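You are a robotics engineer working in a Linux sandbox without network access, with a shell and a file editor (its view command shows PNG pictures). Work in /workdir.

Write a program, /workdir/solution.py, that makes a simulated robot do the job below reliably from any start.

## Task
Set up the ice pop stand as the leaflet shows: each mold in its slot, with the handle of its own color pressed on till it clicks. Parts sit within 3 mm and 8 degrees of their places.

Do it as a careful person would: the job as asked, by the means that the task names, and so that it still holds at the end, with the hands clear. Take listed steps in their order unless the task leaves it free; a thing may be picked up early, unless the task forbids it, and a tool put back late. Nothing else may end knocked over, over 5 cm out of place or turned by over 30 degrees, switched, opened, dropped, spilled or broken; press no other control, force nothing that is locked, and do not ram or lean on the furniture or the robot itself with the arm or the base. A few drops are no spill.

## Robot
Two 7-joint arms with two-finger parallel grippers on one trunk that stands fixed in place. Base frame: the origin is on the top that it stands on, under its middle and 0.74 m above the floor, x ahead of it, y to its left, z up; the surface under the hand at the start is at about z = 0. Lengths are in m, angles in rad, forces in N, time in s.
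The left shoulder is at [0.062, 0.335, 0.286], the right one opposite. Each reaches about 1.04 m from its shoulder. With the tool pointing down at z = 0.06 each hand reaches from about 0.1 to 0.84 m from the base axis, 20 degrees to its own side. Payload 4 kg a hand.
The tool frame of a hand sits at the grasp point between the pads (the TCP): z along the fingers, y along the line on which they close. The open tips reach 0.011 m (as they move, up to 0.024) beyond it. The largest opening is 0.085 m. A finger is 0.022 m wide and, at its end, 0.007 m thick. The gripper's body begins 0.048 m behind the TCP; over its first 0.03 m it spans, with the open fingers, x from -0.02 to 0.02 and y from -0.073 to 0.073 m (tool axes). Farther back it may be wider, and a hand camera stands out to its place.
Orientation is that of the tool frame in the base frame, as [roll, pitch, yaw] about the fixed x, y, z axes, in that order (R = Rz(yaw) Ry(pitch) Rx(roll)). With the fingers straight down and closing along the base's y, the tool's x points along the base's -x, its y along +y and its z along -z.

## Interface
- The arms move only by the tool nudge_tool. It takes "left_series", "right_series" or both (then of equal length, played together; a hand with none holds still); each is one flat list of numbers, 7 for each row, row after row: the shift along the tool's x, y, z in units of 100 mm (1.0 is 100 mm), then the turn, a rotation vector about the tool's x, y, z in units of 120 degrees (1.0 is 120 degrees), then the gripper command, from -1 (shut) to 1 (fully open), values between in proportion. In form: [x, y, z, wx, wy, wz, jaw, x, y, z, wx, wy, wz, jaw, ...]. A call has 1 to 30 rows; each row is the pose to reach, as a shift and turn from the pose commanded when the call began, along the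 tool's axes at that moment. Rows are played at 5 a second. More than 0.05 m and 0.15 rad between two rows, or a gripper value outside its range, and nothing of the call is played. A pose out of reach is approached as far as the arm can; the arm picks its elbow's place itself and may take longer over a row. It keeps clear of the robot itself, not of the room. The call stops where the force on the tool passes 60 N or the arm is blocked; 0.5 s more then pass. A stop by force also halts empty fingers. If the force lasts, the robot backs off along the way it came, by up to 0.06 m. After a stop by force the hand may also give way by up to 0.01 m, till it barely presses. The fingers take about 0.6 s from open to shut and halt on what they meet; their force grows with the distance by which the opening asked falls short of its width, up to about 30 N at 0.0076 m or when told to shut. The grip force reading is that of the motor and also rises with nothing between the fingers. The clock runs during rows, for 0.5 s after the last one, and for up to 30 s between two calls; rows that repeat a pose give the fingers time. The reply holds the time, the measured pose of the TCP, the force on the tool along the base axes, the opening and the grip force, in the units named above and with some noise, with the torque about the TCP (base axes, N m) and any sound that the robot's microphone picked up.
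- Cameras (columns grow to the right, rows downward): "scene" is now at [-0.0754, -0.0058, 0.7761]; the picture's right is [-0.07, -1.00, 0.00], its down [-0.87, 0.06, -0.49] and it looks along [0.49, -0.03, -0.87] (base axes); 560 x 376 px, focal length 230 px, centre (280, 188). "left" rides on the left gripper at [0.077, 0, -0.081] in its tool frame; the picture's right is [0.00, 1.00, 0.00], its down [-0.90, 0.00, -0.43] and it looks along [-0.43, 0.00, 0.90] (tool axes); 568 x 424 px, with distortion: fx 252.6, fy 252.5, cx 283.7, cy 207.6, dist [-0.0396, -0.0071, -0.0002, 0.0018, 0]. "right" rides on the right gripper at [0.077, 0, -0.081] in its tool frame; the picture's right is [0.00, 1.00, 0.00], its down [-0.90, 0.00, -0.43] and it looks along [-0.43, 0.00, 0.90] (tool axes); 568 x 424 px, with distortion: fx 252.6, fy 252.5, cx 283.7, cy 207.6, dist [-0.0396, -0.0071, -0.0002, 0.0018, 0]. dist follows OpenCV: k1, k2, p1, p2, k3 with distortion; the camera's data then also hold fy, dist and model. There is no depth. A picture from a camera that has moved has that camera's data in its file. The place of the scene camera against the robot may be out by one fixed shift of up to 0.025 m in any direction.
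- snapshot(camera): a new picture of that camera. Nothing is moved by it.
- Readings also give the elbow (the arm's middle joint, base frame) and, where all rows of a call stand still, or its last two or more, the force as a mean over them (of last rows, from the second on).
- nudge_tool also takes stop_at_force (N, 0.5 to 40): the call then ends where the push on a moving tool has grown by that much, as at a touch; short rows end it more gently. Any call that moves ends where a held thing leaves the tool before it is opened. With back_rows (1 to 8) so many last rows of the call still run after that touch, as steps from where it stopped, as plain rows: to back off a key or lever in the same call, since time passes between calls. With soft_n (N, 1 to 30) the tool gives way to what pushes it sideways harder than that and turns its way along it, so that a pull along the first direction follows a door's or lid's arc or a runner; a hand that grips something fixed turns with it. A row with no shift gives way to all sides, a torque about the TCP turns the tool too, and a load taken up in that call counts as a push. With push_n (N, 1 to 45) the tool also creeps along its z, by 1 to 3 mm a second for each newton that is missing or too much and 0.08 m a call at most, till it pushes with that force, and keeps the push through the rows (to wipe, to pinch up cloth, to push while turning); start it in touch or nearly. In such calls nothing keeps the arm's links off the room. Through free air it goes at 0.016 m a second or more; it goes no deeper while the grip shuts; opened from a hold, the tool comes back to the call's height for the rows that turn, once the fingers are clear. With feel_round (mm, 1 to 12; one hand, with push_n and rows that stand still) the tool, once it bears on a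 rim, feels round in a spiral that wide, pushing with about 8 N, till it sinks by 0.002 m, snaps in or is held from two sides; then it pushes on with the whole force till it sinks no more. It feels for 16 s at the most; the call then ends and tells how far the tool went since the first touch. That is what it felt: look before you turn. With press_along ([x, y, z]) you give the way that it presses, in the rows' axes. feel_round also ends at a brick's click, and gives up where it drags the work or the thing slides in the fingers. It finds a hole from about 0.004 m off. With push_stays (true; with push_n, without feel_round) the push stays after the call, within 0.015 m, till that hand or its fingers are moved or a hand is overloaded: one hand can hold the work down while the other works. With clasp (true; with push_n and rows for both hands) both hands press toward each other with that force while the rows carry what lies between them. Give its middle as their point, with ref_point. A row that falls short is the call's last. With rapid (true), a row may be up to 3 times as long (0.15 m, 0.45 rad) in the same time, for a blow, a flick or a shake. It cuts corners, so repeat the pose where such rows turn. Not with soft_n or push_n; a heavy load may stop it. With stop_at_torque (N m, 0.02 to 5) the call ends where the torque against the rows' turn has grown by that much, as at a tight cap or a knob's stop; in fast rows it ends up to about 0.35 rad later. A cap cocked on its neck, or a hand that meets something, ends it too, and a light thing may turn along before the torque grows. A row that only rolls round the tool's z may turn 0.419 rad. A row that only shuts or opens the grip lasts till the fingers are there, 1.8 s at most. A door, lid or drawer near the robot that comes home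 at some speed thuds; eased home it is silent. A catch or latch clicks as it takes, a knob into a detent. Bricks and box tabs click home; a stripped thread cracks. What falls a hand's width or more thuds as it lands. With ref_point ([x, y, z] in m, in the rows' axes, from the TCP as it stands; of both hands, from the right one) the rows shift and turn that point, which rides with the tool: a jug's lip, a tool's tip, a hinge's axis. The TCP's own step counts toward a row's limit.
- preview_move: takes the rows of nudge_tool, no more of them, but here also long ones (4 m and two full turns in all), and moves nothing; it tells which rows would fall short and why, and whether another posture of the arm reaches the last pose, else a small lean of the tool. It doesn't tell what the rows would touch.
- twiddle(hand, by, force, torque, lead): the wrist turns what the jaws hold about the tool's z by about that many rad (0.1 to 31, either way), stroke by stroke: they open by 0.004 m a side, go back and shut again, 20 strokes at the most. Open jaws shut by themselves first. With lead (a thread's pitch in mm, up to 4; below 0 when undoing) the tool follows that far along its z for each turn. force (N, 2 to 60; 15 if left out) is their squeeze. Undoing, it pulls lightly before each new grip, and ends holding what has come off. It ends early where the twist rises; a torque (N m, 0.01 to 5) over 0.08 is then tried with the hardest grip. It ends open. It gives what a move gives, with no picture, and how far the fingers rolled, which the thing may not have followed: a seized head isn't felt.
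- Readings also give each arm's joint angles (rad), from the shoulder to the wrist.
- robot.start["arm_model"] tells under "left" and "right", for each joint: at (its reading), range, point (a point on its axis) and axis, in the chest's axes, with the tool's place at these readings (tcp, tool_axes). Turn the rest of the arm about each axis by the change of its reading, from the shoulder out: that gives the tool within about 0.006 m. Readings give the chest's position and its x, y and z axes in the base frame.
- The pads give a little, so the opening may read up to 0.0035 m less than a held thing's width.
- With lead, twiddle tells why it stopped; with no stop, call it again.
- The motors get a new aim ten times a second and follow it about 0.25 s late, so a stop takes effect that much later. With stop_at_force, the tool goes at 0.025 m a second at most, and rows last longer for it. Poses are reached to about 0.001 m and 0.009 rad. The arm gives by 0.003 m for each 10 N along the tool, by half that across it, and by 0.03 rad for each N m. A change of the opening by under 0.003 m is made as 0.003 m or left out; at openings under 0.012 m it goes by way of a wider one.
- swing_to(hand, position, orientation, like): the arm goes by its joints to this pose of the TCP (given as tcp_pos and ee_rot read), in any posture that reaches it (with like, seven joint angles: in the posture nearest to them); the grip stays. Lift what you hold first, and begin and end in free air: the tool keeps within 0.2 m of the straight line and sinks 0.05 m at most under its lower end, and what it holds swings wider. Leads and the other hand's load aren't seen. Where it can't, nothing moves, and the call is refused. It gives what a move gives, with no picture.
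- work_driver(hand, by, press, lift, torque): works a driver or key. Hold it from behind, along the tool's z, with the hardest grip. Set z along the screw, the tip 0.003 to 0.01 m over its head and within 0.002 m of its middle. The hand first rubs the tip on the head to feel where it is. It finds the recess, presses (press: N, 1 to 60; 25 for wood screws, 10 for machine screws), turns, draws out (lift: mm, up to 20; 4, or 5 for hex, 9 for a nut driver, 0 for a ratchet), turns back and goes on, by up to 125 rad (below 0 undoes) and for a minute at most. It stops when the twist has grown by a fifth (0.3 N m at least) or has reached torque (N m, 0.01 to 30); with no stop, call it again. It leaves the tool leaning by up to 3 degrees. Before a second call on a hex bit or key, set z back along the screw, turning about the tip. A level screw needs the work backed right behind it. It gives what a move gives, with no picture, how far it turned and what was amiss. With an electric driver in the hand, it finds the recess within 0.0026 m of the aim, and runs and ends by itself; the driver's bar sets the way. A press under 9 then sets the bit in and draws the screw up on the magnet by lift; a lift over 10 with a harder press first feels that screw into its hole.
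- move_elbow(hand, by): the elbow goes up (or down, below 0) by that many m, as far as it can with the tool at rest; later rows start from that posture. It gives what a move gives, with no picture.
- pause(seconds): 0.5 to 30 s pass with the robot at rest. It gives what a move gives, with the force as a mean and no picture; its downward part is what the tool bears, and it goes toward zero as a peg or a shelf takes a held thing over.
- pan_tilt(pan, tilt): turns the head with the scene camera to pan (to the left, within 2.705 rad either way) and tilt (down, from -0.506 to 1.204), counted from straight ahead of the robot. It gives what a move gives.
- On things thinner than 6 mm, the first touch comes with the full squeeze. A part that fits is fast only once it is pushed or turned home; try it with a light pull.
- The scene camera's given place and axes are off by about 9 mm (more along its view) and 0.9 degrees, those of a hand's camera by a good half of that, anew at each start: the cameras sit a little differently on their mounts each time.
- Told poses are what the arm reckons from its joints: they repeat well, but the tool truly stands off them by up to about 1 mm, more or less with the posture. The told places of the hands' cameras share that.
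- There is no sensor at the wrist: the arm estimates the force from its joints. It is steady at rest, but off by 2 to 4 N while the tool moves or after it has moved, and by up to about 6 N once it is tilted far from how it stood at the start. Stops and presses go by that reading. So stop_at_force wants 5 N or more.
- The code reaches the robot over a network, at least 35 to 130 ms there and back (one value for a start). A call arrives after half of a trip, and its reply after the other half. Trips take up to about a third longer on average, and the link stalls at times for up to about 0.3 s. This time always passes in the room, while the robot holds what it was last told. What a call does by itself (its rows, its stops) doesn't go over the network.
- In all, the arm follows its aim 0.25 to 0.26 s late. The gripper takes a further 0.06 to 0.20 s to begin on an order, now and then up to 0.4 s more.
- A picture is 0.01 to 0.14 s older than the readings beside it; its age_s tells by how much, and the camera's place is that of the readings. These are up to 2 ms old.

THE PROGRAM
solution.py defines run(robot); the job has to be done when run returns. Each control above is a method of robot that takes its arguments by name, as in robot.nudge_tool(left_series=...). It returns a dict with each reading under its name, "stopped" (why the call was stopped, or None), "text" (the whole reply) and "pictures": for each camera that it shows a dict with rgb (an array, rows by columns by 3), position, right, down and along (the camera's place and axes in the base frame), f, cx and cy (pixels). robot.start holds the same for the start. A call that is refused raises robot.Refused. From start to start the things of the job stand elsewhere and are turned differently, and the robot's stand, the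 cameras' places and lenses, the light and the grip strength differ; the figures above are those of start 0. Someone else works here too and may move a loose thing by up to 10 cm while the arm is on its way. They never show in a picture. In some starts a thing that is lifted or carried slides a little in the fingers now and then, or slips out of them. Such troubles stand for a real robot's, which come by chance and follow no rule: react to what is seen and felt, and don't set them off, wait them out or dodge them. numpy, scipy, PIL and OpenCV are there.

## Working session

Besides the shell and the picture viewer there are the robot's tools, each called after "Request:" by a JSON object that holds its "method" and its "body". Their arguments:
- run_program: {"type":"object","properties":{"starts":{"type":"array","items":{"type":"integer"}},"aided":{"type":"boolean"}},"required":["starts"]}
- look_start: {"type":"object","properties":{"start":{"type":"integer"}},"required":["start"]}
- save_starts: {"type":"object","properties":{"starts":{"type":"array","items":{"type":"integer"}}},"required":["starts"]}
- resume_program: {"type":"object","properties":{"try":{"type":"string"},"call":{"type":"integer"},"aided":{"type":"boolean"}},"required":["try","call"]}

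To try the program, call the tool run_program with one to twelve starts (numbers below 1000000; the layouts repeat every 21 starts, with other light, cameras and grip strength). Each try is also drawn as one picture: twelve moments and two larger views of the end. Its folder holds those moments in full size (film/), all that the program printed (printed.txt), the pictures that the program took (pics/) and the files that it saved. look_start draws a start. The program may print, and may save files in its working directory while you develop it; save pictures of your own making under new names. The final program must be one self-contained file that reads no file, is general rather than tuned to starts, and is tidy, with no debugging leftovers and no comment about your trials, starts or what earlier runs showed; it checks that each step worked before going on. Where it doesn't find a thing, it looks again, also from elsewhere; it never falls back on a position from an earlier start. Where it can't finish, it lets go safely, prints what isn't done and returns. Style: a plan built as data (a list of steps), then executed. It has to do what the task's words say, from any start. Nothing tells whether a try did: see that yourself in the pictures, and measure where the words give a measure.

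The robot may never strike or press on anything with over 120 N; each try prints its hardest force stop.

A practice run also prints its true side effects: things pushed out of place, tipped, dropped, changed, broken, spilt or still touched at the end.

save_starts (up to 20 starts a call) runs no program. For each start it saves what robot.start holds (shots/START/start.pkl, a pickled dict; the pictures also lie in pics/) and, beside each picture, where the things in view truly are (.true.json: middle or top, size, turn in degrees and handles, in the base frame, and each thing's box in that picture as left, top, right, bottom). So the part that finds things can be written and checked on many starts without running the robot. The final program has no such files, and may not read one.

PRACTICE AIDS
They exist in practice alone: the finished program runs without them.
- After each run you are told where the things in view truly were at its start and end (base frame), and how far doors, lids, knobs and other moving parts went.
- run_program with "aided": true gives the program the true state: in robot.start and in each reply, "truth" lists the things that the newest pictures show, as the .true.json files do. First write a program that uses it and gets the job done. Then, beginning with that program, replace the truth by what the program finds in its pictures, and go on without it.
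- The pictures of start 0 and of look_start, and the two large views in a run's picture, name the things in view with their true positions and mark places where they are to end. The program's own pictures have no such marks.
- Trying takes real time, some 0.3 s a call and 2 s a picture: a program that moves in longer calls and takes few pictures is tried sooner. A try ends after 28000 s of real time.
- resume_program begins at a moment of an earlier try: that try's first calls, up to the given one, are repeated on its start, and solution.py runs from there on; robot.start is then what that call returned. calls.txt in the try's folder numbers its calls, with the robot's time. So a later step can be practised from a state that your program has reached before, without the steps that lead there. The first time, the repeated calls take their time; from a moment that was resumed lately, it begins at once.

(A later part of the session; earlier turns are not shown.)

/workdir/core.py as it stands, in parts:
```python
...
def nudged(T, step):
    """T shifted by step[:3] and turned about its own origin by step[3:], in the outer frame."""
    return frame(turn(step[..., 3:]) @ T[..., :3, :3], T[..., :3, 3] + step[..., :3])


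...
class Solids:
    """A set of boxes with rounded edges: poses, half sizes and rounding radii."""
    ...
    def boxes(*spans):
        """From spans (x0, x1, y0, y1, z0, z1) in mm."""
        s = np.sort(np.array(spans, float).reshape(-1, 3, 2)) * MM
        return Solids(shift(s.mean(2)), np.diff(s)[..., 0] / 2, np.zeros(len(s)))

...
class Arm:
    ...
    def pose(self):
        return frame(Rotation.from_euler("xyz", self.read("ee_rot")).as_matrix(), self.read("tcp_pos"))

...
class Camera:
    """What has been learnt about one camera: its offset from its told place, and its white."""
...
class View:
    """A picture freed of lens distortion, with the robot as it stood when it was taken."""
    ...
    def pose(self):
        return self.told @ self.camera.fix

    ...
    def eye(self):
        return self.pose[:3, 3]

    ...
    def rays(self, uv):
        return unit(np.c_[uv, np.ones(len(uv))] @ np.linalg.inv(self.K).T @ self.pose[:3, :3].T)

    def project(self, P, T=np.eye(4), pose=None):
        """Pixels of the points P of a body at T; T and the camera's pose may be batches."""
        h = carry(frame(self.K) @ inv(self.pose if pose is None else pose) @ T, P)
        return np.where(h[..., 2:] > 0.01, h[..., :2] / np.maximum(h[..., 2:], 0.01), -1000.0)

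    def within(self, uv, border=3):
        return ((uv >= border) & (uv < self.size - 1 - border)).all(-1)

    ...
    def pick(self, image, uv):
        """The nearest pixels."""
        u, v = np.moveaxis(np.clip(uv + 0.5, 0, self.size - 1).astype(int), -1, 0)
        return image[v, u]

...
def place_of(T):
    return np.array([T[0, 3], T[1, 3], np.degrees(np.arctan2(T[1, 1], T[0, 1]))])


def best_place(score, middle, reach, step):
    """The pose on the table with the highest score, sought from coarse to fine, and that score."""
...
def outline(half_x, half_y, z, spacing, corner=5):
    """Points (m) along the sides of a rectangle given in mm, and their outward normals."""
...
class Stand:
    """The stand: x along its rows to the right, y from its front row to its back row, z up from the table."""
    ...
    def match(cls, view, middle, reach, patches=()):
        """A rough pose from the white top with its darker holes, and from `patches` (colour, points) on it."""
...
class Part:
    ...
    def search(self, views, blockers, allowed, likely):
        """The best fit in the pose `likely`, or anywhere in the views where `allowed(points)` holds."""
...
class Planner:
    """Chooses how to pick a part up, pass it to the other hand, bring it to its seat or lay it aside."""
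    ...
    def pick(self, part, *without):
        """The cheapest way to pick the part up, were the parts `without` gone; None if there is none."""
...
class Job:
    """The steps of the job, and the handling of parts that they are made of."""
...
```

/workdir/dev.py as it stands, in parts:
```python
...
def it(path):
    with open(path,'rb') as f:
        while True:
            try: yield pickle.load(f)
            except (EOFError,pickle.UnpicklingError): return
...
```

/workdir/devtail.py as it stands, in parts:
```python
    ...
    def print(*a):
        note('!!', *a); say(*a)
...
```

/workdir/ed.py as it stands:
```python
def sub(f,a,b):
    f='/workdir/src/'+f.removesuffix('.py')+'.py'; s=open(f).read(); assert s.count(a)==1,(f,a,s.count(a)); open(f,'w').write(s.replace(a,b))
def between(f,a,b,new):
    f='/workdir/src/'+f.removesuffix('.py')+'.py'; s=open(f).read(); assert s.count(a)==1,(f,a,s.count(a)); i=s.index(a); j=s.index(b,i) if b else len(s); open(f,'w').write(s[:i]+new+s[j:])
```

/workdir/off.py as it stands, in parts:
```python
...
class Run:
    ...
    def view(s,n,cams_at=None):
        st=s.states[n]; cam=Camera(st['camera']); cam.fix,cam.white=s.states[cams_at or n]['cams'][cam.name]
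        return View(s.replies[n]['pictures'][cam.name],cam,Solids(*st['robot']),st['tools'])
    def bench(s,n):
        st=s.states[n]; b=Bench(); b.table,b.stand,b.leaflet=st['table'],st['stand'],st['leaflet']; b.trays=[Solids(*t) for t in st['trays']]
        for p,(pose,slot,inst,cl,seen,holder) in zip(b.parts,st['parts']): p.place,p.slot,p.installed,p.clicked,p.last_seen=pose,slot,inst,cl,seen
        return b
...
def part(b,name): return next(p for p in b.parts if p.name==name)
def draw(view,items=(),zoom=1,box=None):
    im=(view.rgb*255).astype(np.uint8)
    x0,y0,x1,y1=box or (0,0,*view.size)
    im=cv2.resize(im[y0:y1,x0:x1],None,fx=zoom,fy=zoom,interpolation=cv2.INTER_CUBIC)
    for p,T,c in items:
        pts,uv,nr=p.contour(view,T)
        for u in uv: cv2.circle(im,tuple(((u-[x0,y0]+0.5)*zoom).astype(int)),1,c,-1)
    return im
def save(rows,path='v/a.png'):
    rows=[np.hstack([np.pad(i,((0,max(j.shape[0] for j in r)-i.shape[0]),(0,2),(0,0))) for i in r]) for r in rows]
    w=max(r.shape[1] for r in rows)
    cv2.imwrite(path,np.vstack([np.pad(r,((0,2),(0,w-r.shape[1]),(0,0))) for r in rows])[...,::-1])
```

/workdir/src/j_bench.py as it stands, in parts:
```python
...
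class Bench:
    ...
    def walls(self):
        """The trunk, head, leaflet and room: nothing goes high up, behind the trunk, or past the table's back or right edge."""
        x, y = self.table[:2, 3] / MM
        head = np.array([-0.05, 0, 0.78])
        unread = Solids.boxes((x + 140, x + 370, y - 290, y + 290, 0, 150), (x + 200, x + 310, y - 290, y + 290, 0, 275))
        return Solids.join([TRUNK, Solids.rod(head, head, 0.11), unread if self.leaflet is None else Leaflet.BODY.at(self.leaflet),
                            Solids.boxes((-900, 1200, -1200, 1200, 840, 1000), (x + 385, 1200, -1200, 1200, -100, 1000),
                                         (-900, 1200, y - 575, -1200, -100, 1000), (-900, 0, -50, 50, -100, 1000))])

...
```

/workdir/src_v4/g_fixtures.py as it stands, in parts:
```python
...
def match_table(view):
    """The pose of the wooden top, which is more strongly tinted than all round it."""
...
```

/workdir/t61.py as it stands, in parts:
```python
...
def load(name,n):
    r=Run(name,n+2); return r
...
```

View /workdir/v/a.png

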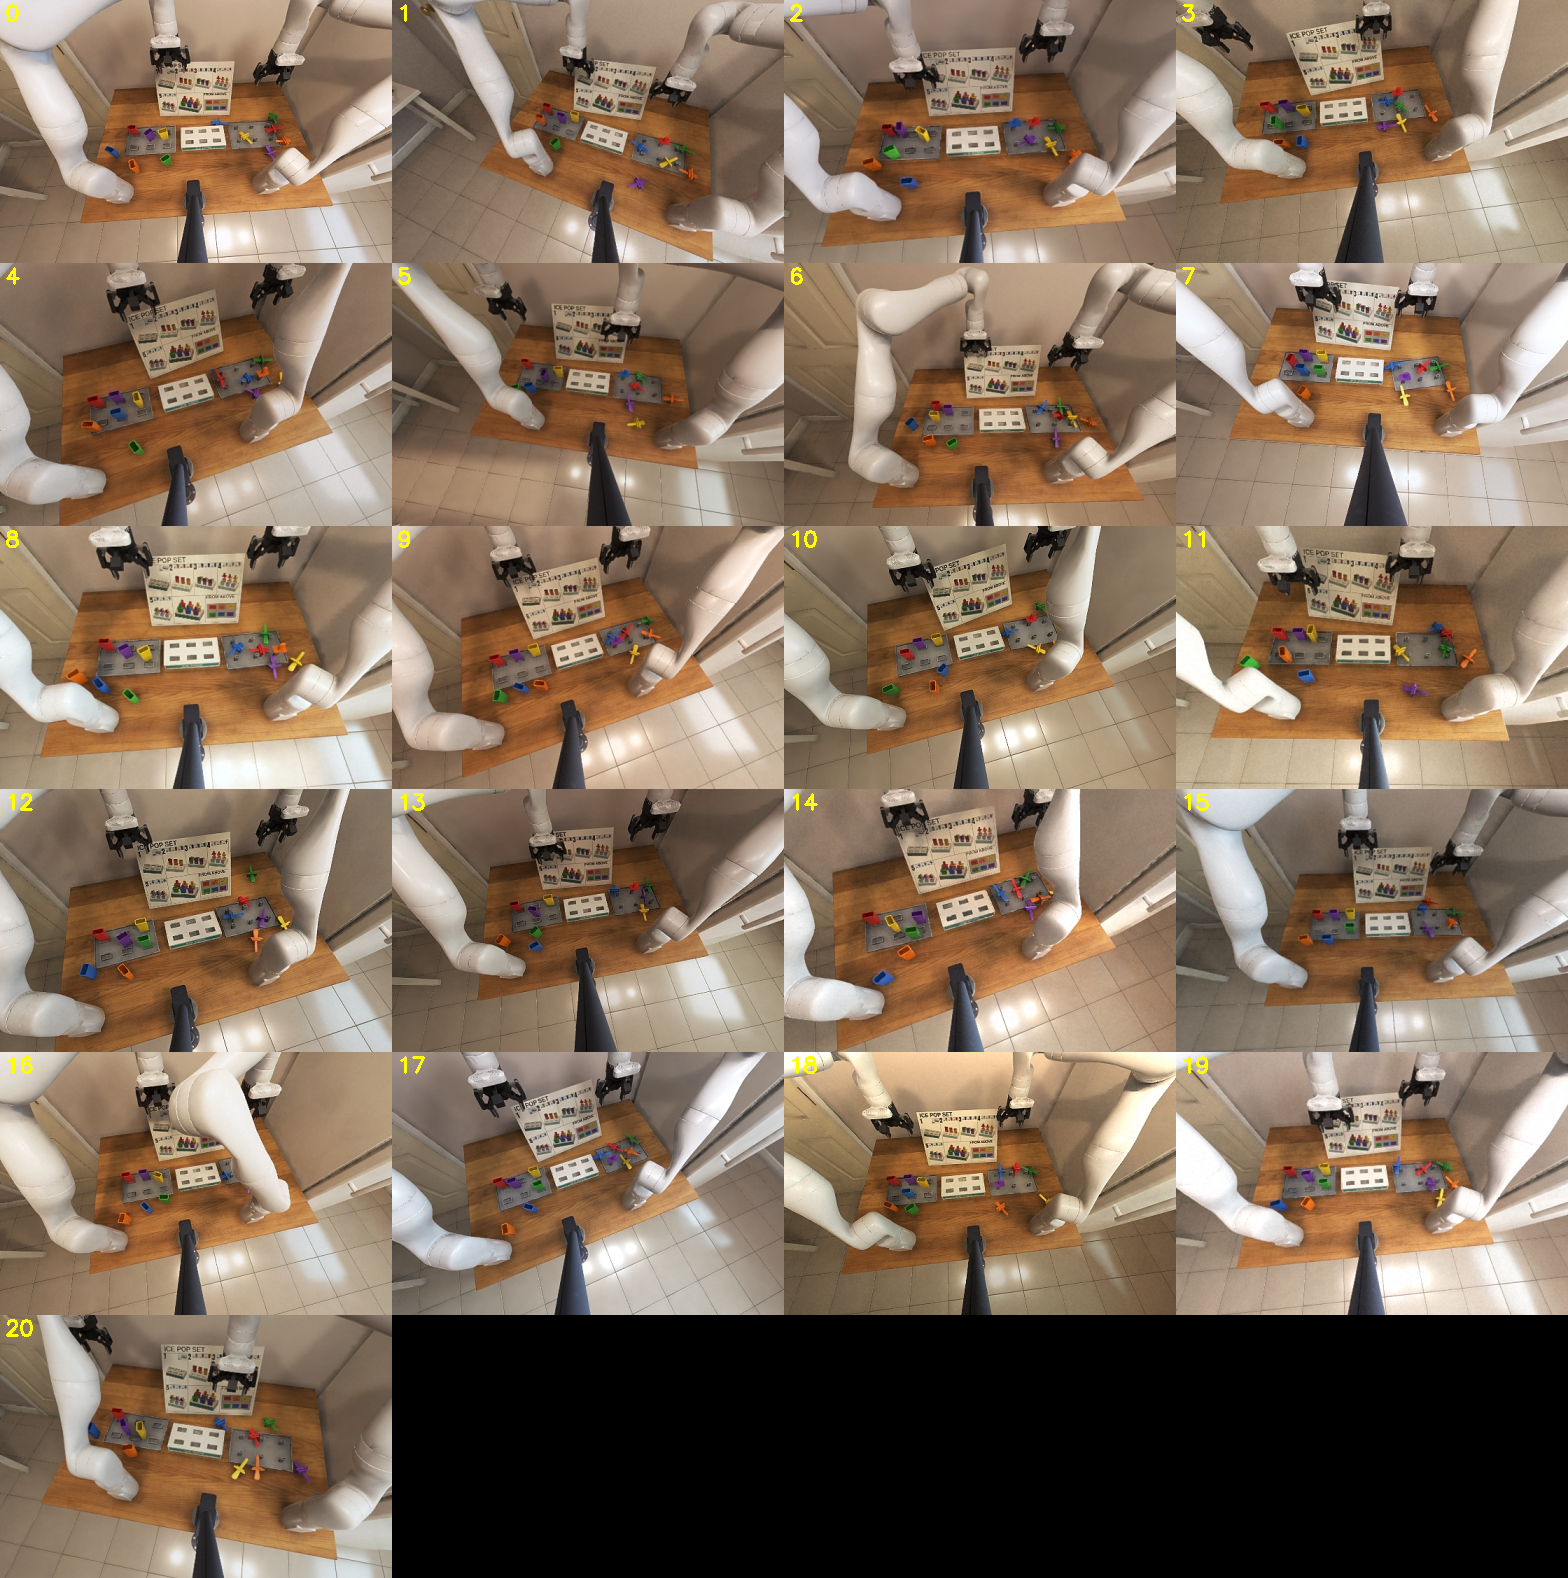

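```bash
cd /workdir && cat t9.py; cat dev.py | head -60; cat src/c_kin.py
```

```text
# offline planner check on all layouts from the true poses
from t10 import *
import time
for k in [int(a) for a in sys.argv[1:]]:
    job=setup(k); b=job.bench; out=[]; t0=time.process_time()
    for kind,row in((MOLD,BACK),(MOLD,FRONT),(HANDLE,BACK),(HANDLE,FRONT)):
        for slot in row:
            p=next(p for p in b.parts if p.kind is kind and p.slot==slot)
            if p.pose is not None:
                for a in job.crew.arms: job.crew.link.reading[a.name+'_finger_gap']=0.025
                o=job.planner.pick(p)
                if not o: out.append(p.colour[0]+':NONE')
                else:
                    c,arm,g=o[:3]; txt=f"{p.colour[0]}:{arm.name[0]}{c:.0f}w{kind.widths[g]*1000:.0f}t{np.degrees(np.arccos(min(1,-(p.pose@kind.grasps[g])[2,2]))):.0f}"
                    arm.take(p,kind.holds[g]); job.crew.link.reading[arm.name+'_finger_gap']=kind.widths[g]
                    if not kind.final[g]:
                        m=job.planner.meeting(arm); txt+='NOMEET' if m is None else f'H{kind.costs[m[0]]:.1f}'
                    if job.planner.resting_place(arm) is None: txt+='NOREST'
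                    arm.load=None; p.holder=None; out.append(txt)
            p.place=b.seat(p); p.installed=True
    print(k,*out,round(time.process_time()-t0),flush=True)
"""Development wrapper: logs every call and reply, and cuts a try off after a limit of real time or calls."""
import pickle, time
class CutOff(BaseException): pass
class Logged:
    def __init__(s, robot, path='calls.pkl', limit=2400, calls=3000):
        s.robot=robot; s.Refused=robot.Refused; s.f=open(path,'wb'); s.n=0; s.all=0; s.end=time.time()+limit; s.calls=calls
        s.start=s._keep('start',{},robot.start)
    def _keep(s,name,args,r):
        pickle.dump((name,args,r,time.time()),s.f); s.f.flush()
        if isinstance(r,dict):
            s.truth=r.get('truth'); r={k:v for k,v in r.items() if k!='truth'}
        return r
    def __getattr__(s,name):
        def call(**a):
            s.all+=1
            if s.all>s.calls or time.time()>s.end: raise CutOff()
            try: r=getattr(s.robot,name)(**a)
            except s.Refused as e:
                s._keep(name,a,str(e)); raise
            s.n+=1
            return s._keep(name,a,r)
        return call
def it(path):
    with open(path,'rb') as f:
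        while True:
            try: yield pickle.load(f)
            except (EOFError,pickle.UnpicklingError): return
def load(path): return list(it(path))
def state(crew, view):
    b=crew.bench; S=lambda s:(s.T,s.half,s.radius)
    return dict(camera=view.camera.name, fix=view.camera.fix, white=view.camera.white, robot=S(view.robot), tools=view.tools,
                table=b.table, stand=b.stand, leaflet=b.leaflet, trays=[S(t) for t in b.trays],
                cams={c.name:(c.fix,c.white) for c in (crew.left.camera,crew.right.camera,crew.head)},
                parts=[(p.pose,p.slot,p.installed,p.clicked,p.last_seen,p.holder and p.holder.name) for p in b.parts])
# ---------------------------------------------------------------- kinematics

class Chain:
    """Forward and inverse kinematics of one arm, from the robot's own arm model."""

    ROLLS = np.array([0, -0.45, 0.45, -0.9, 0.9, -1.35, 1.35])

    def __init__(self, model, chest):
        self.low, self.high = np.array(model["range"]).T
        self.axis = unit(np.array(model["axis"]) @ chest[:3, :3].T)
        self.point = carry(chest, np.array(model["point"]))
        self.tool = chest @ frame(Rotation.from_matrix(np.array(model["tool_axes"]).T).as_matrix(), model["tcp"])
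        self.point, self.axis, self.tool = self.forward(-np.array(model["at"]))
        self.shoulder = np.r_[self.point[0, :2], self.point[1, 2]]
        self.upper, self.lower, self.reach = np.diff(np.r_[self.point[1::2, 2], self.tool[2, 3]])

    def forward(self, q):
        """Joint points, joint axes and tool pose for joint angles q (..., 7)."""
        R, p = np.eye(3), np.zeros(3)
        points, axes = np.empty(q.shape + (3,)), np.empty(q.shape + (3,))
        for j, (axis, point) in enumerate(zip(self.axis, self.point)):
            points[..., j, :], axes[..., j, :] = R @ point + p, R @ axis
            K, a = np.cross(np.eye(3), axis), q[..., j, None, None]
            R = R @ (np.eye(3) + np.sin(a) * K + (1 - np.cos(a)) * (K @ K))
            p = points[..., j, :] - R @ point
        return points, axes, frame(R, p) @ self.tool

    def follow(self, q, T, rounds=3):
        """The least joint motion from q that brings the tool to T, and whether it gets there."""
        for k in range(rounds + 1):
            points, axes, tool = self.forward(q)
            error = difference(tool, T)
            if k == rounds:
                return q, (np.abs(error) < [MM, MM, MM, 0.005, 0.005, 0.005]).all(-1) & (self.slack(q) > 0.05)
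            J = np.concatenate([np.cross(axes, tool[..., None, :3, 3] - points), axes], -1)
            step = J @ np.linalg.solve(np.swapaxes(J, -1, -2) @ J + 1e-4 * np.eye(6), error[..., None])
            q = q + np.clip(step[..., 0], -0.3, 0.3)

    def slack(self, q):
        return np.minimum(q - self.low, self.high - q).min(-1)

    def postures(self, T):
        """Elbow-up solutions for the poses T (n, 4, 4): index of the pose and joint angles of each."""
        if not len(T):
            return np.zeros(0, int), np.zeros((0, 7))
        index, roll, side = grid(np.arange(len(T)), self.ROLLS, [1, -1]).T
        index = index.astype(int)
        w = T[index, :3, 3] - self.reach * T[index, :3, 2] - self.shoulder
        bend = ((w ** 2).sum(1) - self.upper ** 2 - self.lower ** 2) / (2 * self.upper * self.lower)
        elbow = np.arccos(np.clip(bend, -1, 1))
        vx, vy = self.lower * np.sin(elbow) * [np.cos(roll), np.sin(roll)]
        vz = self.upper + self.lower * np.cos(elbow)
        rise = w[:, 2] / np.hypot(vx, vz)
        lean = np.arccos(np.clip(rise, -1, 1)) - np.arctan2(vx, vz)
        swivel = np.arctan2(w[:, 1], w[:, 0]) - np.arctan2(vy, vx * np.cos(lean) + vz * np.sin(lean))
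        arm = turn(np.outer(swivel, Z)) @ turn(np.outer(lean, Y)) @ turn(np.outer(roll, Z)) @ turn(np.outer(elbow, Y))
        M = np.swapaxes(arm, 1, 2) @ T[index, :3, :3] @ self.tool[:3, :3].T
        wrist = (np.arctan2(side * M[:, 1, 2], side * M[:, 0, 2]), side * np.arccos(np.clip(M[:, 2, 2], -1, 1)),
                 np.arctan2(side * M[:, 2, 1], -side * M[:, 2, 0]))
        q = wrap(np.stack([swivel, lean, roll, elbow, *wrist], 1)) * np.sign(self.axis.sum(1))
        keep = (np.abs(bend) < 0.97) & (np.abs(rise) < 1) & (self.slack(q) > 0.03)
        if not keep.any():
            return index[keep], q[keep]
        q, good = self.follow(q[keep], T[index[keep]])
        return index[keep][good], q[good]
```

```bash
cd /workdir && cat t10.py; cat > t66.py <<'E'
from off import *
import sys,time
class Fake:
    class Refused(Exception): pass
    def __init__(s,start): s.start=start
def job_at(name,n):
    r=Run(name,n+1)
    job=Job(Fake(r.replies[0]))
    for k in range(1,n+1): job.crew.link.reading.update(r.replies[k])
    b=r.bench(n); job.bench.__dict__.update(b.__dict__)
    return r,job
if __name__=='__main__':
    r,job=job_at('017_start25',510); b=job.bench; p=part(b,'green handle')
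    r2=Run('017_start25',545); p.place=part(r2.bench(544),'green handle').pose
    print(place_of(b.table)*[1e3,1e3,1],p.pose*[1,1,1,1000])
    np.set_printoptions(precision=2)
    for t in range(6):
        p0=p.place; p.place=nudged(p0,np.random.normal(size=6)*[3e-4,3e-4,3e-4,.005,.005,.005])
        cnt=Counter(); way=Planner.way_to; 
        def spy(self,arm,q,part,grasp,things,lift):
            w=way(self,arm,q,part,grasp,things,lift); cnt[arm.name,w is not None]+=1; return w
        Planner.way_to=spy
        k=job.planner.pick(p); Planner.way_to=way
        print(None if k is None else (round(k.cost,1),k.arm.name,p.kind.widths[k.grasp],(p.pose@p.kind.grasps[k.grasp])[:3,:3].T),dict(cnt)); p.place=p0
E
python t66.py
```

```text
from core import *
BACK,FRONT=(2,1,0),(5,4,3)
import pickle,json,glob,sys
from dev import load
np.set_printoptions(precision=3,suppress=True,linewidth=170)
def setup(k):
    s=pickle.load(open(f'shots/{k}/start.pkl','rb')); things=[]
    for f in glob.glob(f'shots/{k}/pics/*.true.json')+glob.glob(f'shots/{k+21}/pics/*.true.json'): things+=json.load(open(f))['things']
    class R: start=s
    job=Job(R); b=job.bench; seen=[]
    TR=pickle.load(open('truths.pkl','rb')); tr=[v for r,v in TR.items() if int(r.split('start')[1])==k]
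    for t in things:
        if any(np.allclose(t['centre'],c,atol=.005) for c in seen): continue
        seen.append(t['centre']); P=placed((*t['centre'][:2],t['yaw']+90))
        if t['name']=='ice pop stand': b.stand=P; b.table=P@shift((0,0.02,0))
        if t['name']=='leaflet': b.leaflet=P
        if t['name']=='parts tray': b.trays.append(tray_solids(t['size'][2]>.02).at(P))
    for p in b.parts:
        p.slot=COLOURS.index(p.colour)
        for nme,c,T in tr[0]:
            if nme==p.kind.name and c==p.colour: p.place=T
    return job
if __name__=='__main__':
  for k,name in((2,'orange handle'),(13,'orange handle'),(1,'green mold')):
    job=setup(k); b=job.bench; p=[p for p in b.parts if p.name==name][0]
    if k==1: p.place=shift((.4023,-.0522,.0107))@spin(Z,-6)@spin(Y,90)@spin(Z,90)
    print(k,p.pose[:3,3],p.pose[:3,2],p.pose[:3,0],[(o.name,(o.pose[:3,3]-p.pose[:3,3]).round(3)) for o in b.parts if o.pose is not None and o is not p and apart(o.pose,p.pose)[0]<.1])
    keep=np.flatnonzero((p.pose@p.kind.grasps)[:,2,2]<-0.64); poses=p.pose@p.kind.grasps[keep]; w=p.kind.widths[keep]
    g=hand_room(poses,w,b.ground(),[0]); s=hand_room(poses,w,p.solids(),[0,.02]); f=hand_room(poses,w,b.fixtures()); t=hand_room(poses,w,b.things(p))
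    for width in np.unique(w):
        m=(w==width); ok=m&(g>.0018)&(s>.0025)
        print('  w',width,m.sum(),'ground',(m&(g>.0018)).sum(),'self',ok.sum(),'best fixture room',f[ok].max(initial=-1),'all',t[ok].max(initial=-1))
[328.1 -96.2   0.7] [[  -0.2   -0.3    0.9  420.8]
 [   1.    -0.     0.2 -615. ]
 [  -0.     1.     0.3   14.7]
 [   0.     0.     0.  1000. ]]
None {}
None {}
(np.float64(13.3), 'right', np.float64(0.012), array([[-1.  , -0.09,  0.03],
       [-0.1 ,  0.96, -0.26],
       [-0.  , -0.27, -0.96]])) {('right', True): 2}
(np.float64(13.3), 'right', np.float64(0.012), array([[-0.99, -0.1 ,  0.03],
       [-0.1 ,  0.96, -0.27],
       [-0.01, -0.27, -0.96]])) {('right', True): 2}
None {}
(np.float64(13.3), 'right', np.float64(0.012), array([[-0.99, -0.1 ,  0.03],
       [-0.1 ,  0.96, -0.27],
       [-0.  , -0.27, -0.96]])) {('right', True): 2}
```

```bash
cd /workdir && cat > t67.py <<'E'
from off import *
r=Run('017_start25',545)
ims=[]
for n in (503,505,507,509,544,510):
    if n not in r.states: continue
    v=r.view(n); im=draw(v,[],1).copy(); b=r.bench(n)
    ty=b.stand[1,3]
    for dy,c in ((-0.55,(0,255,255)),(-0.6,(255,0,0)),(-0.65,(0,255,0))):
        for z in (0,-0.74):
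            P=np.array([(x,ty+dy,z) for x in np.arange(-0.1,0.72,0.01)])
            for u in v.project(P): cv2.circle(im,tuple(u.astype(int)),1,c,-1)
    ims.append(im); print(n,v.camera.name,v.eye*1000)
save([ims[i:i+3] for i in range(0,len(ims),3)])
E
python t67.py
```

```text
507 right [ 320.4 -596.9  247.5]
509 right [ 507.1 -453.9  216. ]
544 right [ 331.1 -568.6  234.2]
510 scene [-94.4 -29.1 768.5]
```

View /workdir/v/a.png

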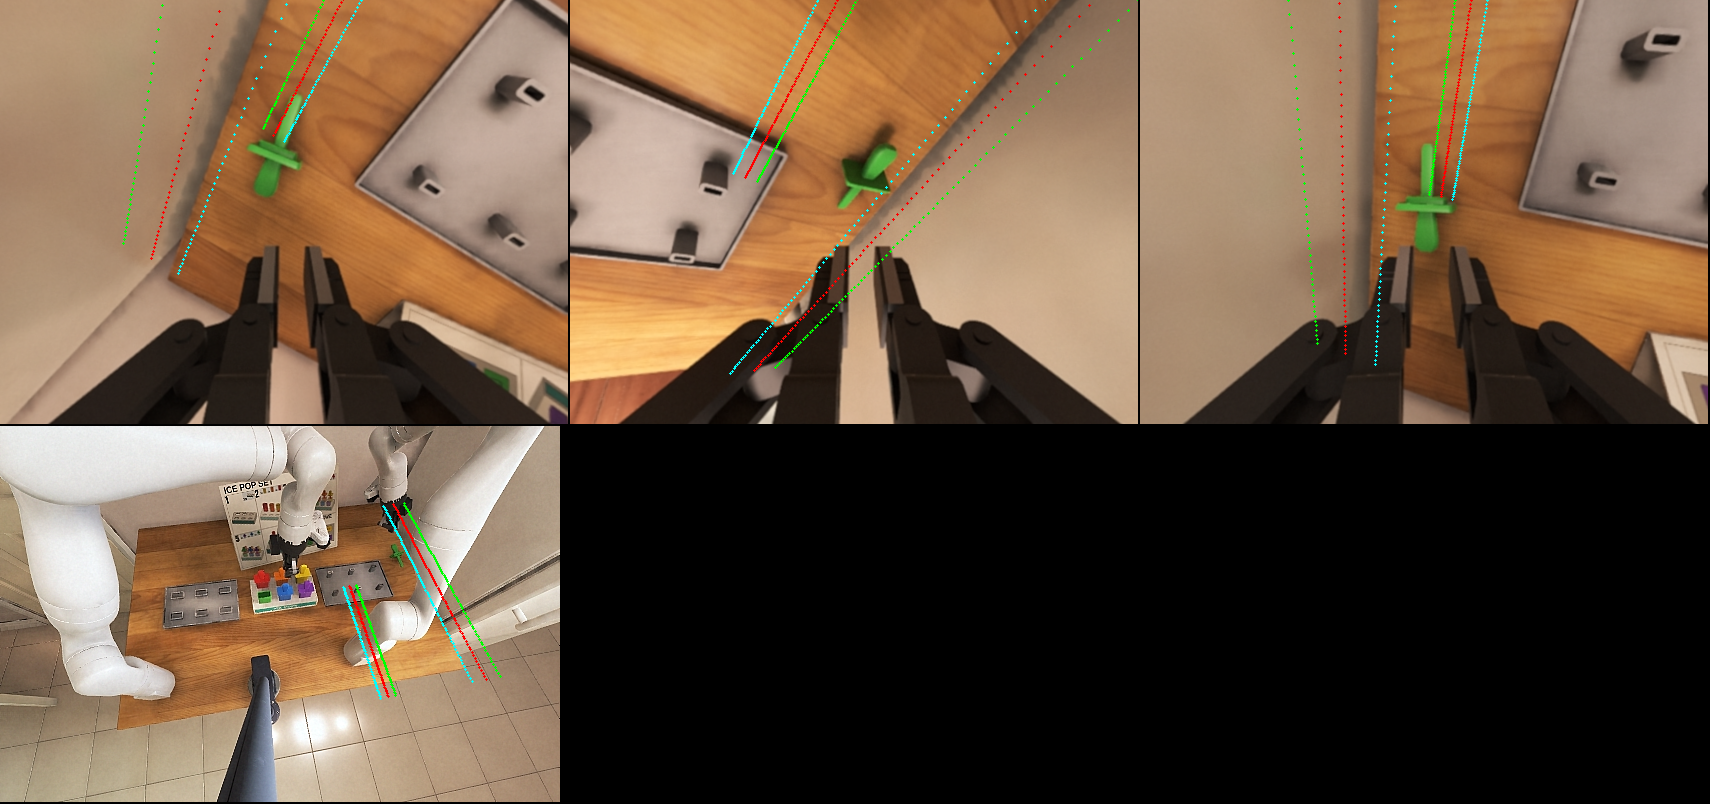

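```bash
cd /workdir && cat src/g_fixtures.py; python - <<'E'
import json,glob
for f in glob.glob('shots/25/pics/*scene.true.json'):
    d=json.load(open(f)); print(d.keys())
    for t in d['things']:
        if 'mold' not in t['name'] and 'handle' not in t['name']: print(t)
E
python - <<'E'
from off import *
import glob,os
for d in sorted(glob.glob('runs/01[67]_start*')):
    for n,s in dev.it(d+'/states.pkl'):
        if s['leaflet'] is not None:
            print(os.path.basename(d),place_of(s['table'])*[1e3,1e3,1],(place_of(s['table'])-place_of(s['stand']))*[1e3,1e3,1]); break
E
```

```text
# ---------------------------------------------------------------- table, trays and leaflet

def match_table(view):
    """The pose of the wooden top, which is more strongly tinted than all round it."""
    points, outward = outline(550, 380, 0, 30)
    tint = cv2.GaussianBlur(1 - view.rgb.min(2) / (view.rgb.max(2) + 0.02), (0, 0), 1.0)

    def score(T):
        pairs = [[view.project(points + s * d * outward, T) for s in (-1, 1)] for d in (0.012, 0.03)]
        steps = [(view.pick(tint, inner) - view.pick(tint, outer)) * view.within(outer) for inner, outer in pairs]
        return np.clip(steps, -0.2, 0.2).mean((0, 2)) / 0.2

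    return best_place(score, (0.33, 0, 0), (0.12, 0.2, 4), (0.01, 0.01, 2))


def tray_solids(posts):
    """A tray with its rim and six posts (for handles) or collars (for molds)."""
    a, b, height = (9.5, 5.5, 36) if posts else (23, 13, 12)
    return Solids.boxes((-135, 135, -85, 85, 0, 4), (-135, -131, -85, 85, 0, 14), (131, 135, -85, 85, 0, 14),
                        (-135, 135, -85, -81, 0, 14), (-135, 135, 81, 85, 0, 14),
                        *((x - a, x + a, y - b, y + b, 0, height) for x in (-88, 0, 88) for y in (-42, 42)))


def match_tray(views, middle):
    """The pose of a grey tray on the wood."""
    points, outward = outline(135, 85, 14, 14)
    tints = [np.minimum(1 - view.rgb.min(2) / (view.rgb.max(2) + 0.02), 0.5) for view in views]
    tints = [np.where(view.veil, np.nan, cv2.GaussianBlur(tint, (0, 0), 1.0)) for view, tint in zip(views, tints)]

    def score(T, gaps):
        steps = []
        for view, tint in zip(views, tints):
            inner, outer = (view.project(points + gap * outward, T) for gap in gaps)
            step = np.clip(view.pick(tint, outer) - view.pick(tint, inner), -0.25, 0.25)
            steps.append(np.nan_to_num(step) * view.within(inner) * view.within(outer))
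        return np.mean(steps, (0, 2)) / 0.25

    T, value = best_place(partial(score, gaps=(-0.008, 0.014)), (*middle, 0), (0.12, 0.12, 30), (0.012, 0.012, 6))
    return best_place(partial(score, gaps=(-0.002, 0.002)), place_of(T), (0.012, 0.012, 4), (0.003, 0.003, 1))[0], value


class Leaflet:
    """The leaflet, a tent of card; its panel "from above" shows which colour goes in which slot."""

    FACE = shift((0, -0.093, 0)) @ spin(X, 70)
    PATCHES = np.array([(x, y, 0) for y in (82, 47) for x in (82, 123, 164)]) * MM
    BODY = (Solids.boxes((-210, 210, 0, 284, -6, 1)).at(FACE) + Solids.boxes((-210, 210, 0, 284, -6, 1)).at(FLIP @ FACE)
            + Solids.boxes((-210, 210, -45, 45, 0, 130)))

    @classmethod
    def read(cls, view, middle):
        """Its pose, the colours of the slots, and how sure the least sure of them is."""
        paint = np.stack([view.paint[colour] for colour in COLOURS], -1)
        painted = paint.max(2)
        inside = carry(cls.FACE, (cls.PATCHES[:, None] + grid([-9, 0, 9], [-4, 4], [0]) * MM).reshape(-1, 3))
        between = carry(cls.FACE, np.vstack([cls.PATCHES + [0, s * 0.0175, 0] for s in (1, -1)]
                                            + [cls.PATCHES + [s * 0.0205, 0, 0] for s in (1, -1)]))

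        def shares(T):
            return view.pick(paint, view.project(inside, T)).reshape(T.shape[:-2] + (6, 6, 6)).mean(-2)

        def score(T):
            share = shares(T)
            return share.max(-1).mean(-1) + share.max(-2).mean(-1) - view.pick(painted, view.project(between, T)).mean(-1)

        T = best_place(score, (*middle, 0), (0.08, 0.18, 24), (0.007, 0.007, 8))[0]
        share = shares(T)
        slots, colours = linear_sum_assignment(-share)
        return T, [COLOURS[k] for k in colours], share[slots, colours].min()

    @classmethod
    def align(cls, T, views, blockers):
        """Its pose from the edges of the card."""
        points, outward = outline(210, 142, 0, 8)
        points = points + 0.142 * Y
        edges = partial(white_edges, points=points[points[:, 1] < 0.15], outward=outward[points[:, 1] < 0.15], blockers=blockers)
        fit = Fit(T @ cls.FACE, views, edges, FLAT, (14, 10, 6, 4, 3))
        note("leaflet aligned", place_of(T) * [1e3, 1e3, 1], place_of(fit.pose @ inv(cls.FACE)) * [1e3, 1e3, 1], fit.hits, fit.sought)
        return fit.pose @ inv(cls.FACE) if fit.support > 0.35 else T
dict_keys(['time_s', 'things'])
{'name': 'leaflet', 'centre': [0.579, -0.162, 0.133], 'size': [0.42, 0.193, 0.265], 'yaw': -82.0, 'tilt': 0, 'foot_top_z': [0.0, 0.265], 'box': [221, 37, 339, 145]}
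{'name': 'parts tray', 'centre': [0.33, -0.398, 0.018], 'size': [0.27, 0.17, 0.036], 'yaw': -90.0, 'tilt': 0, 'foot_top_z': [0.0, 0.036], 'box': [315, 134, 394, 181]}
{'name': 'ice pop stand', 'centre': [0.315, -0.113, 0.024], 'size': [0.234, 0.12, 0.048], 'yaw': -90.0, 'tilt': 0, 'foot_top_z': [0.0, 0.048], 'box': [249, 147, 318, 188]}
{'name': 'parts tray', 'centre': [0.33, 0.19, 0.007], 'size': [0.27, 0.17, 0.014], 'yaw': -91.0, 'tilt': 0, 'foot_top_z': [0.0, 0.014], 'box': [162, 153, 240, 203]}
016_start0 [344.5 -61.4  -0.2] [28.8  1.5 -0.6]
016_start13 [338.9 -66.4   0.7] [23.5 -3.7  0.6]
016_start14 [ 338.9 -100.    -0.4] [23.8 13.3 -0.6]
016_start15 [ 334.5 -115.     0. ] [19.7 -2.2  0.3]
016_start16 [ 337.1 -105.2   -0.4] [21.9  8.2  0.2]
016_start17 [ 337.7 -110.5    0. ] [22.6  2.2 -0.1]
016_start18 [334.5  45.   -0.7] [19.6  7.8 -0.4]
016_start19 [346.8  -1.2  -1.6] [31.2 11.6 -1.4]
016_start3 [329.7  76.8   0. ] [14.7 -9.9 -0.8]
016_start5 [333.4  78.6   1.1] [18.2 -8.3  0.7]
016_start7 [335.5  92.4  -0.4] [20.7  5.4 -0.3]
016_start8 [344.4 -12.8   0.7] [30.1 -1.6  0.9]
017_start0 [344.4 -61.2  -0.2] [28.8  1.7 -0.3]
017_start14 [ 338.9 -100.    -0.4] [23.7 13.1 -0.8]
017_start16 [ 337.  -105.3   -0.4] [21.8  8.1  0.1]
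017_start20 [343.1  83.7  -0.4] [28.3 -4.7 -0.1]
017_start22 [332.8 101.2   1.1] [18.5 14.6  0.6]
017_start23 [338.1 -12.5  -0.2] [23.3  0.6 -0.6]
017_start25 [328.1 -96.2   0.7] [12.9 16.8  0.6]
017_start27 [ 340.8 -115.3   -0.2] [25.8 -2.1 -0.7]
017_start30 [ 338.9 -114.8   -0.2] [25.4 -1.2 -0.5]
017_start31 [ 339.1 -106.     0.2] [24.3  7.4 -0.3]
017_start32 [338.1  35.9   0.2] [22.9 -1.3  0.5]
017_start33 [ 344.2 -116.6    0.4] [29.7 -3.5  0.4]
```

```bash
cd /workdir && cat > t68.py <<'E'
from off import *
r=Run('017_start25',545)
v=r.view(507); b=r.bench(507)
im=draw(v,[],3,(0,150,300,424)); save([[im]])
def ground(v,uv,z=0):
    d=v.rays(np.array(uv,float)); return v.eye+d*(z-v.eye[2])/d[:,2:]
print('stand',b.stand[:3,3]*1000)
print('table corner',ground(v,[(169,277),(268,2),(220,135)])*1000)
for uv in ((150,268),(100,318),(20,400)):
    d=v.rays(np.array([uv],float))[0]
    print([ ((v.eye+d*(x-v.eye[0])/d[0])*1000).round() for x in (0.72,0.74,0.76)])
E
python t68.py
```

```text
stand [ 315.7 -113.5   -0. ]
table corner [[ 732.3 -675.6   -0. ]
 [ 325.7 -678.2    0. ]
 [ 449.9 -677.5    0. ]]
[array([ 720., -707.,   10.]), array([ 740., -712.,   -2.]), array([ 760., -718.,  -14.])]
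[array([ 720., -709.,  105.]), array([ 740., -714.,   98.]), array([ 760., -720.,   90.])]
[array([ 720., -709.,  200.]), array([ 740., -715.,  198.]), array([ 760., -721.,  196.])]
```

View /workdir/v/a.png

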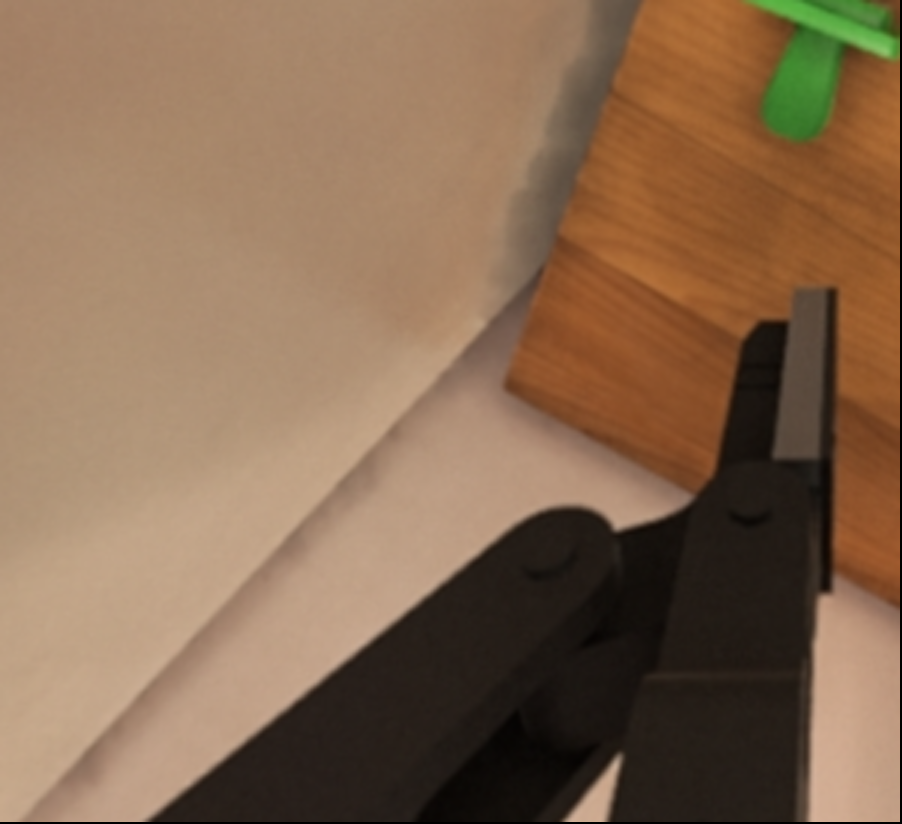

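```bash
cd /workdir && cat > t69.py <<'E'
from off import *
import pickle,json
def mt(view,sizes,ds):
    tint = cv2.GaussianBlur(1 - view.rgb.min(2) / (view.rgb.max(2) + 0.02), (0, 0), 1.0)
    outs=[outline(a,b,0,30) for a,b in sizes]
    def one(T,points,outward,ds):
        pairs = [[view.project(points + s * d * outward, T) for s in (-1, 1)] for d in ds]
        steps = [(view.pick(tint, inner) - view.pick(tint, outer)) * view.within(outer) for inner, outer in pairs]
        return np.clip(steps, -0.2, 0.2).mean((0, 2)) / 0.2
    def score(T): return np.max([one(T,*o,ds) for o in outs],0)
    T,v=best_place(score, (0.33, 0, 0), (0.12, 0.2, 4), (0.01, 0.01, 2))
    return T,v,np.argmax([one(T[None],*o,ds)[0] for o in outs])
if __name__=='__main__':
  V=[]
  for k in range(0,41):
    s=pickle.load(open(f'shots/{k}/start.pkl','rb'))
    v=View(s['pictures']['scene'],Camera('scene'),Solids.boxes(),{})
    V.append((k,v,Stand.match(v,(0.33,0),(0.16,0.32))[0]))
  pickle.dump(V,open('sceneviews.pkl','wb'))
  for sizes,ds in (([(550,380)],(0.012,0.03)),([(564,394)],(0.012,0.03)),([(564*s,394*s) for s in (0.96,0.98,1,1.02)],(0.008,0.025))):
    R=[]
    for k,v,S in V:
        T,val,i=mt(v,sizes,ds); R.append([*((place_of(T)-place_of(S))*[1e3,1e3,1]),val,i])
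    R=np.array(R); print(R.mean(0),R.std(0),R.min(0),R.max(0),np.round(R[:,3].min(),2),np.bincount(R[:,4].astype(int)),flush=True)
E
time python t69.py
```

```text
[23.   2.1 -0.5  0.7  0. ] [5.3 8.  0.7 0.1 0. ] [  9.6 -19.1  -1.8   0.4   0. ] [33.3 16.9  1.1  0.8  0. ] 0.45 [41]
[30.6  1.6 -0.6  0.7  0. ] [4.5 8.3 0.7 0.1 0. ] [ 22.9 -15.1  -2.    0.5   0. ] [43.3 26.4  0.9  0.8  0. ] 0.49 [41]
[29.3  1.9 -0.5  0.7  1.5] [3.4 5.9 0.7 0.  0.8] [21.1 -9.1 -2.2  0.6  0. ] [35.8 16.4  1.3  0.8  3. ] 0.58 [ 5 14 20  2]
real	1m4.015s
user	0m55.996s
sys	0m8.189s
```

```bash
cd /workdir && python - <<'E'
from ed import *
between('g_fixtures.py','def match_table(view):','def tray_solids','''def match_table(view):
    """The pose of the wooden top, which is more strongly tinted than all round it; it may look larger or smaller."""
    points, outward = outline(564, 394, 0, 30)
    tint = cv2.GaussianBlur(1 - view.rgb.min(2) / (view.rgb.max(2) + 0.02), (0, 0), 1.0)

    def score(T, scale):
        pairs = [[view.project(scale * points + s * d * outward, T) for s in (-1, 1)] for d in (0.008, 0.025)]
        steps = [(view.pick(tint, inner) - view.pick(tint, outer)) * view.within(outer) for inner, outer in pairs]
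        return np.clip(steps, -0.2, 0.2).mean((0, 2)) / 0.2

    matches = [best_place(partial(score, scale=scale), (0.33, 0, 0), (0.12, 0.2, 4), (0.01, 0.01, 2)) for scale in (0.96, 0.98, 1, 1.02)]
    return max(matches, key=lambda match: match[1])


''')
sub('j_bench.py','(x + 140, x + 370, y - 290, y + 290, 0, 150), (x + 200, x + 310,','(x + 135, x + 365, y - 290, y + 290, 0, 150), (x + 195, x + 305,')
sub('j_bench.py','(x + 385, 1200,','(x + 380, 1200,')
sub('j_bench.py','y - 575,','y - 585,')
E
./build.sh; sed -n 1,20p src/g_fixtures.py; python - <<'E'
import glob,re,numpy as np
np.set_printoptions(precision=1,suppress=True,linewidth=200)
for kind in('mold','handle'):
  for multi in (1,0):
    R=[]
    for f in sorted(glob.glob('runs/017_start*/notes.txt')):
        for l in open(f):
            m=re.search(r'seated (\w+) '+kind+r' \[(.*?)\] ([\d.]+) \[(.*?)\]',l)
            if m and (len(m[4].split())>1)==multi and float(m[3])>0.5:
                d=np.array(m[2].split(),float); R.append([np.hypot(d[0],d[1]),d[2],np.linalg.norm(d[3:])])
    R=np.array(R); print(kind,multi,len(R),np.percentile(R,[0,1,50,90,99,100],axis=0).T)
E
```

```text
# ---------------------------------------------------------------- table, trays and leaflet

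def match_table(view):
    """The pose of the wooden top, which is more strongly tinted than all round it; it may look larger or smaller."""
    points, outward = outline(564, 394, 0, 30)
    tint = cv2.GaussianBlur(1 - view.rgb.min(2) / (view.rgb.max(2) + 0.02), (0, 0), 1.0)

    def score(T, scale):
        pairs = [[view.project(scale * points + s * d * outward, T) for s in (-1, 1)] for d in (0.008, 0.025)]
        steps = [(view.pick(tint, inner) - view.pick(tint, outer)) * view.within(outer) for inner, outer in pairs]
        return np.clip(steps, -0.2, 0.2).mean((0, 2)) / 0.2

    matches = [best_place(partial(score, scale=scale), (0.33, 0, 0), (0.12, 0.2, 4), (0.01, 0.01, 2)) for scale in (0.96, 0.98, 1, 1.02)]
    return max(matches, key=lambda match: match[1])


def tray_solids(posts):
    """A tray with its rim and six posts (for handles) or collars (for molds)."""
    a, b, height = (9.5, 5.5, 36) if posts else (23, 13, 12)
    return Solids.boxes((-135, 135, -85, 85, 0, 4), (-135, -131, -85, 85, 0, 14), (131, 135, -85, 85, 0, 14),
mold 1 96 [[ 0.1  0.1  0.7  1.6  3.9  7.2]
 [-4.5 -4.   0.2  1.1  1.7  2.5]
 [ 0.2  0.3  1.3  2.7  4.3  5.1]]
mold 0 149 [[ 0.   0.   0.3  0.6  1.   1.3]
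 [-1.3 -0.7  0.1  0.4  0.8  1.2]
 [ 0.1  0.2  0.6  1.1  1.4  1.6]]
handle 1 72 [[ 0.1  0.1  0.7  1.5  2.2  2.2]
 [-0.9 -0.8  0.4  1.2  2.   2.3]
 [ 0.2  0.2  0.7  1.2  1.6  1.7]]
handle 0 71 [[ 0.1  0.1  0.6  1.1  1.5  1.5]
 [-0.5 -0.5  0.2  0.6  0.8  0.8]
 [ 0.4  0.5  1.   1.3  1.5  1.5]]
```

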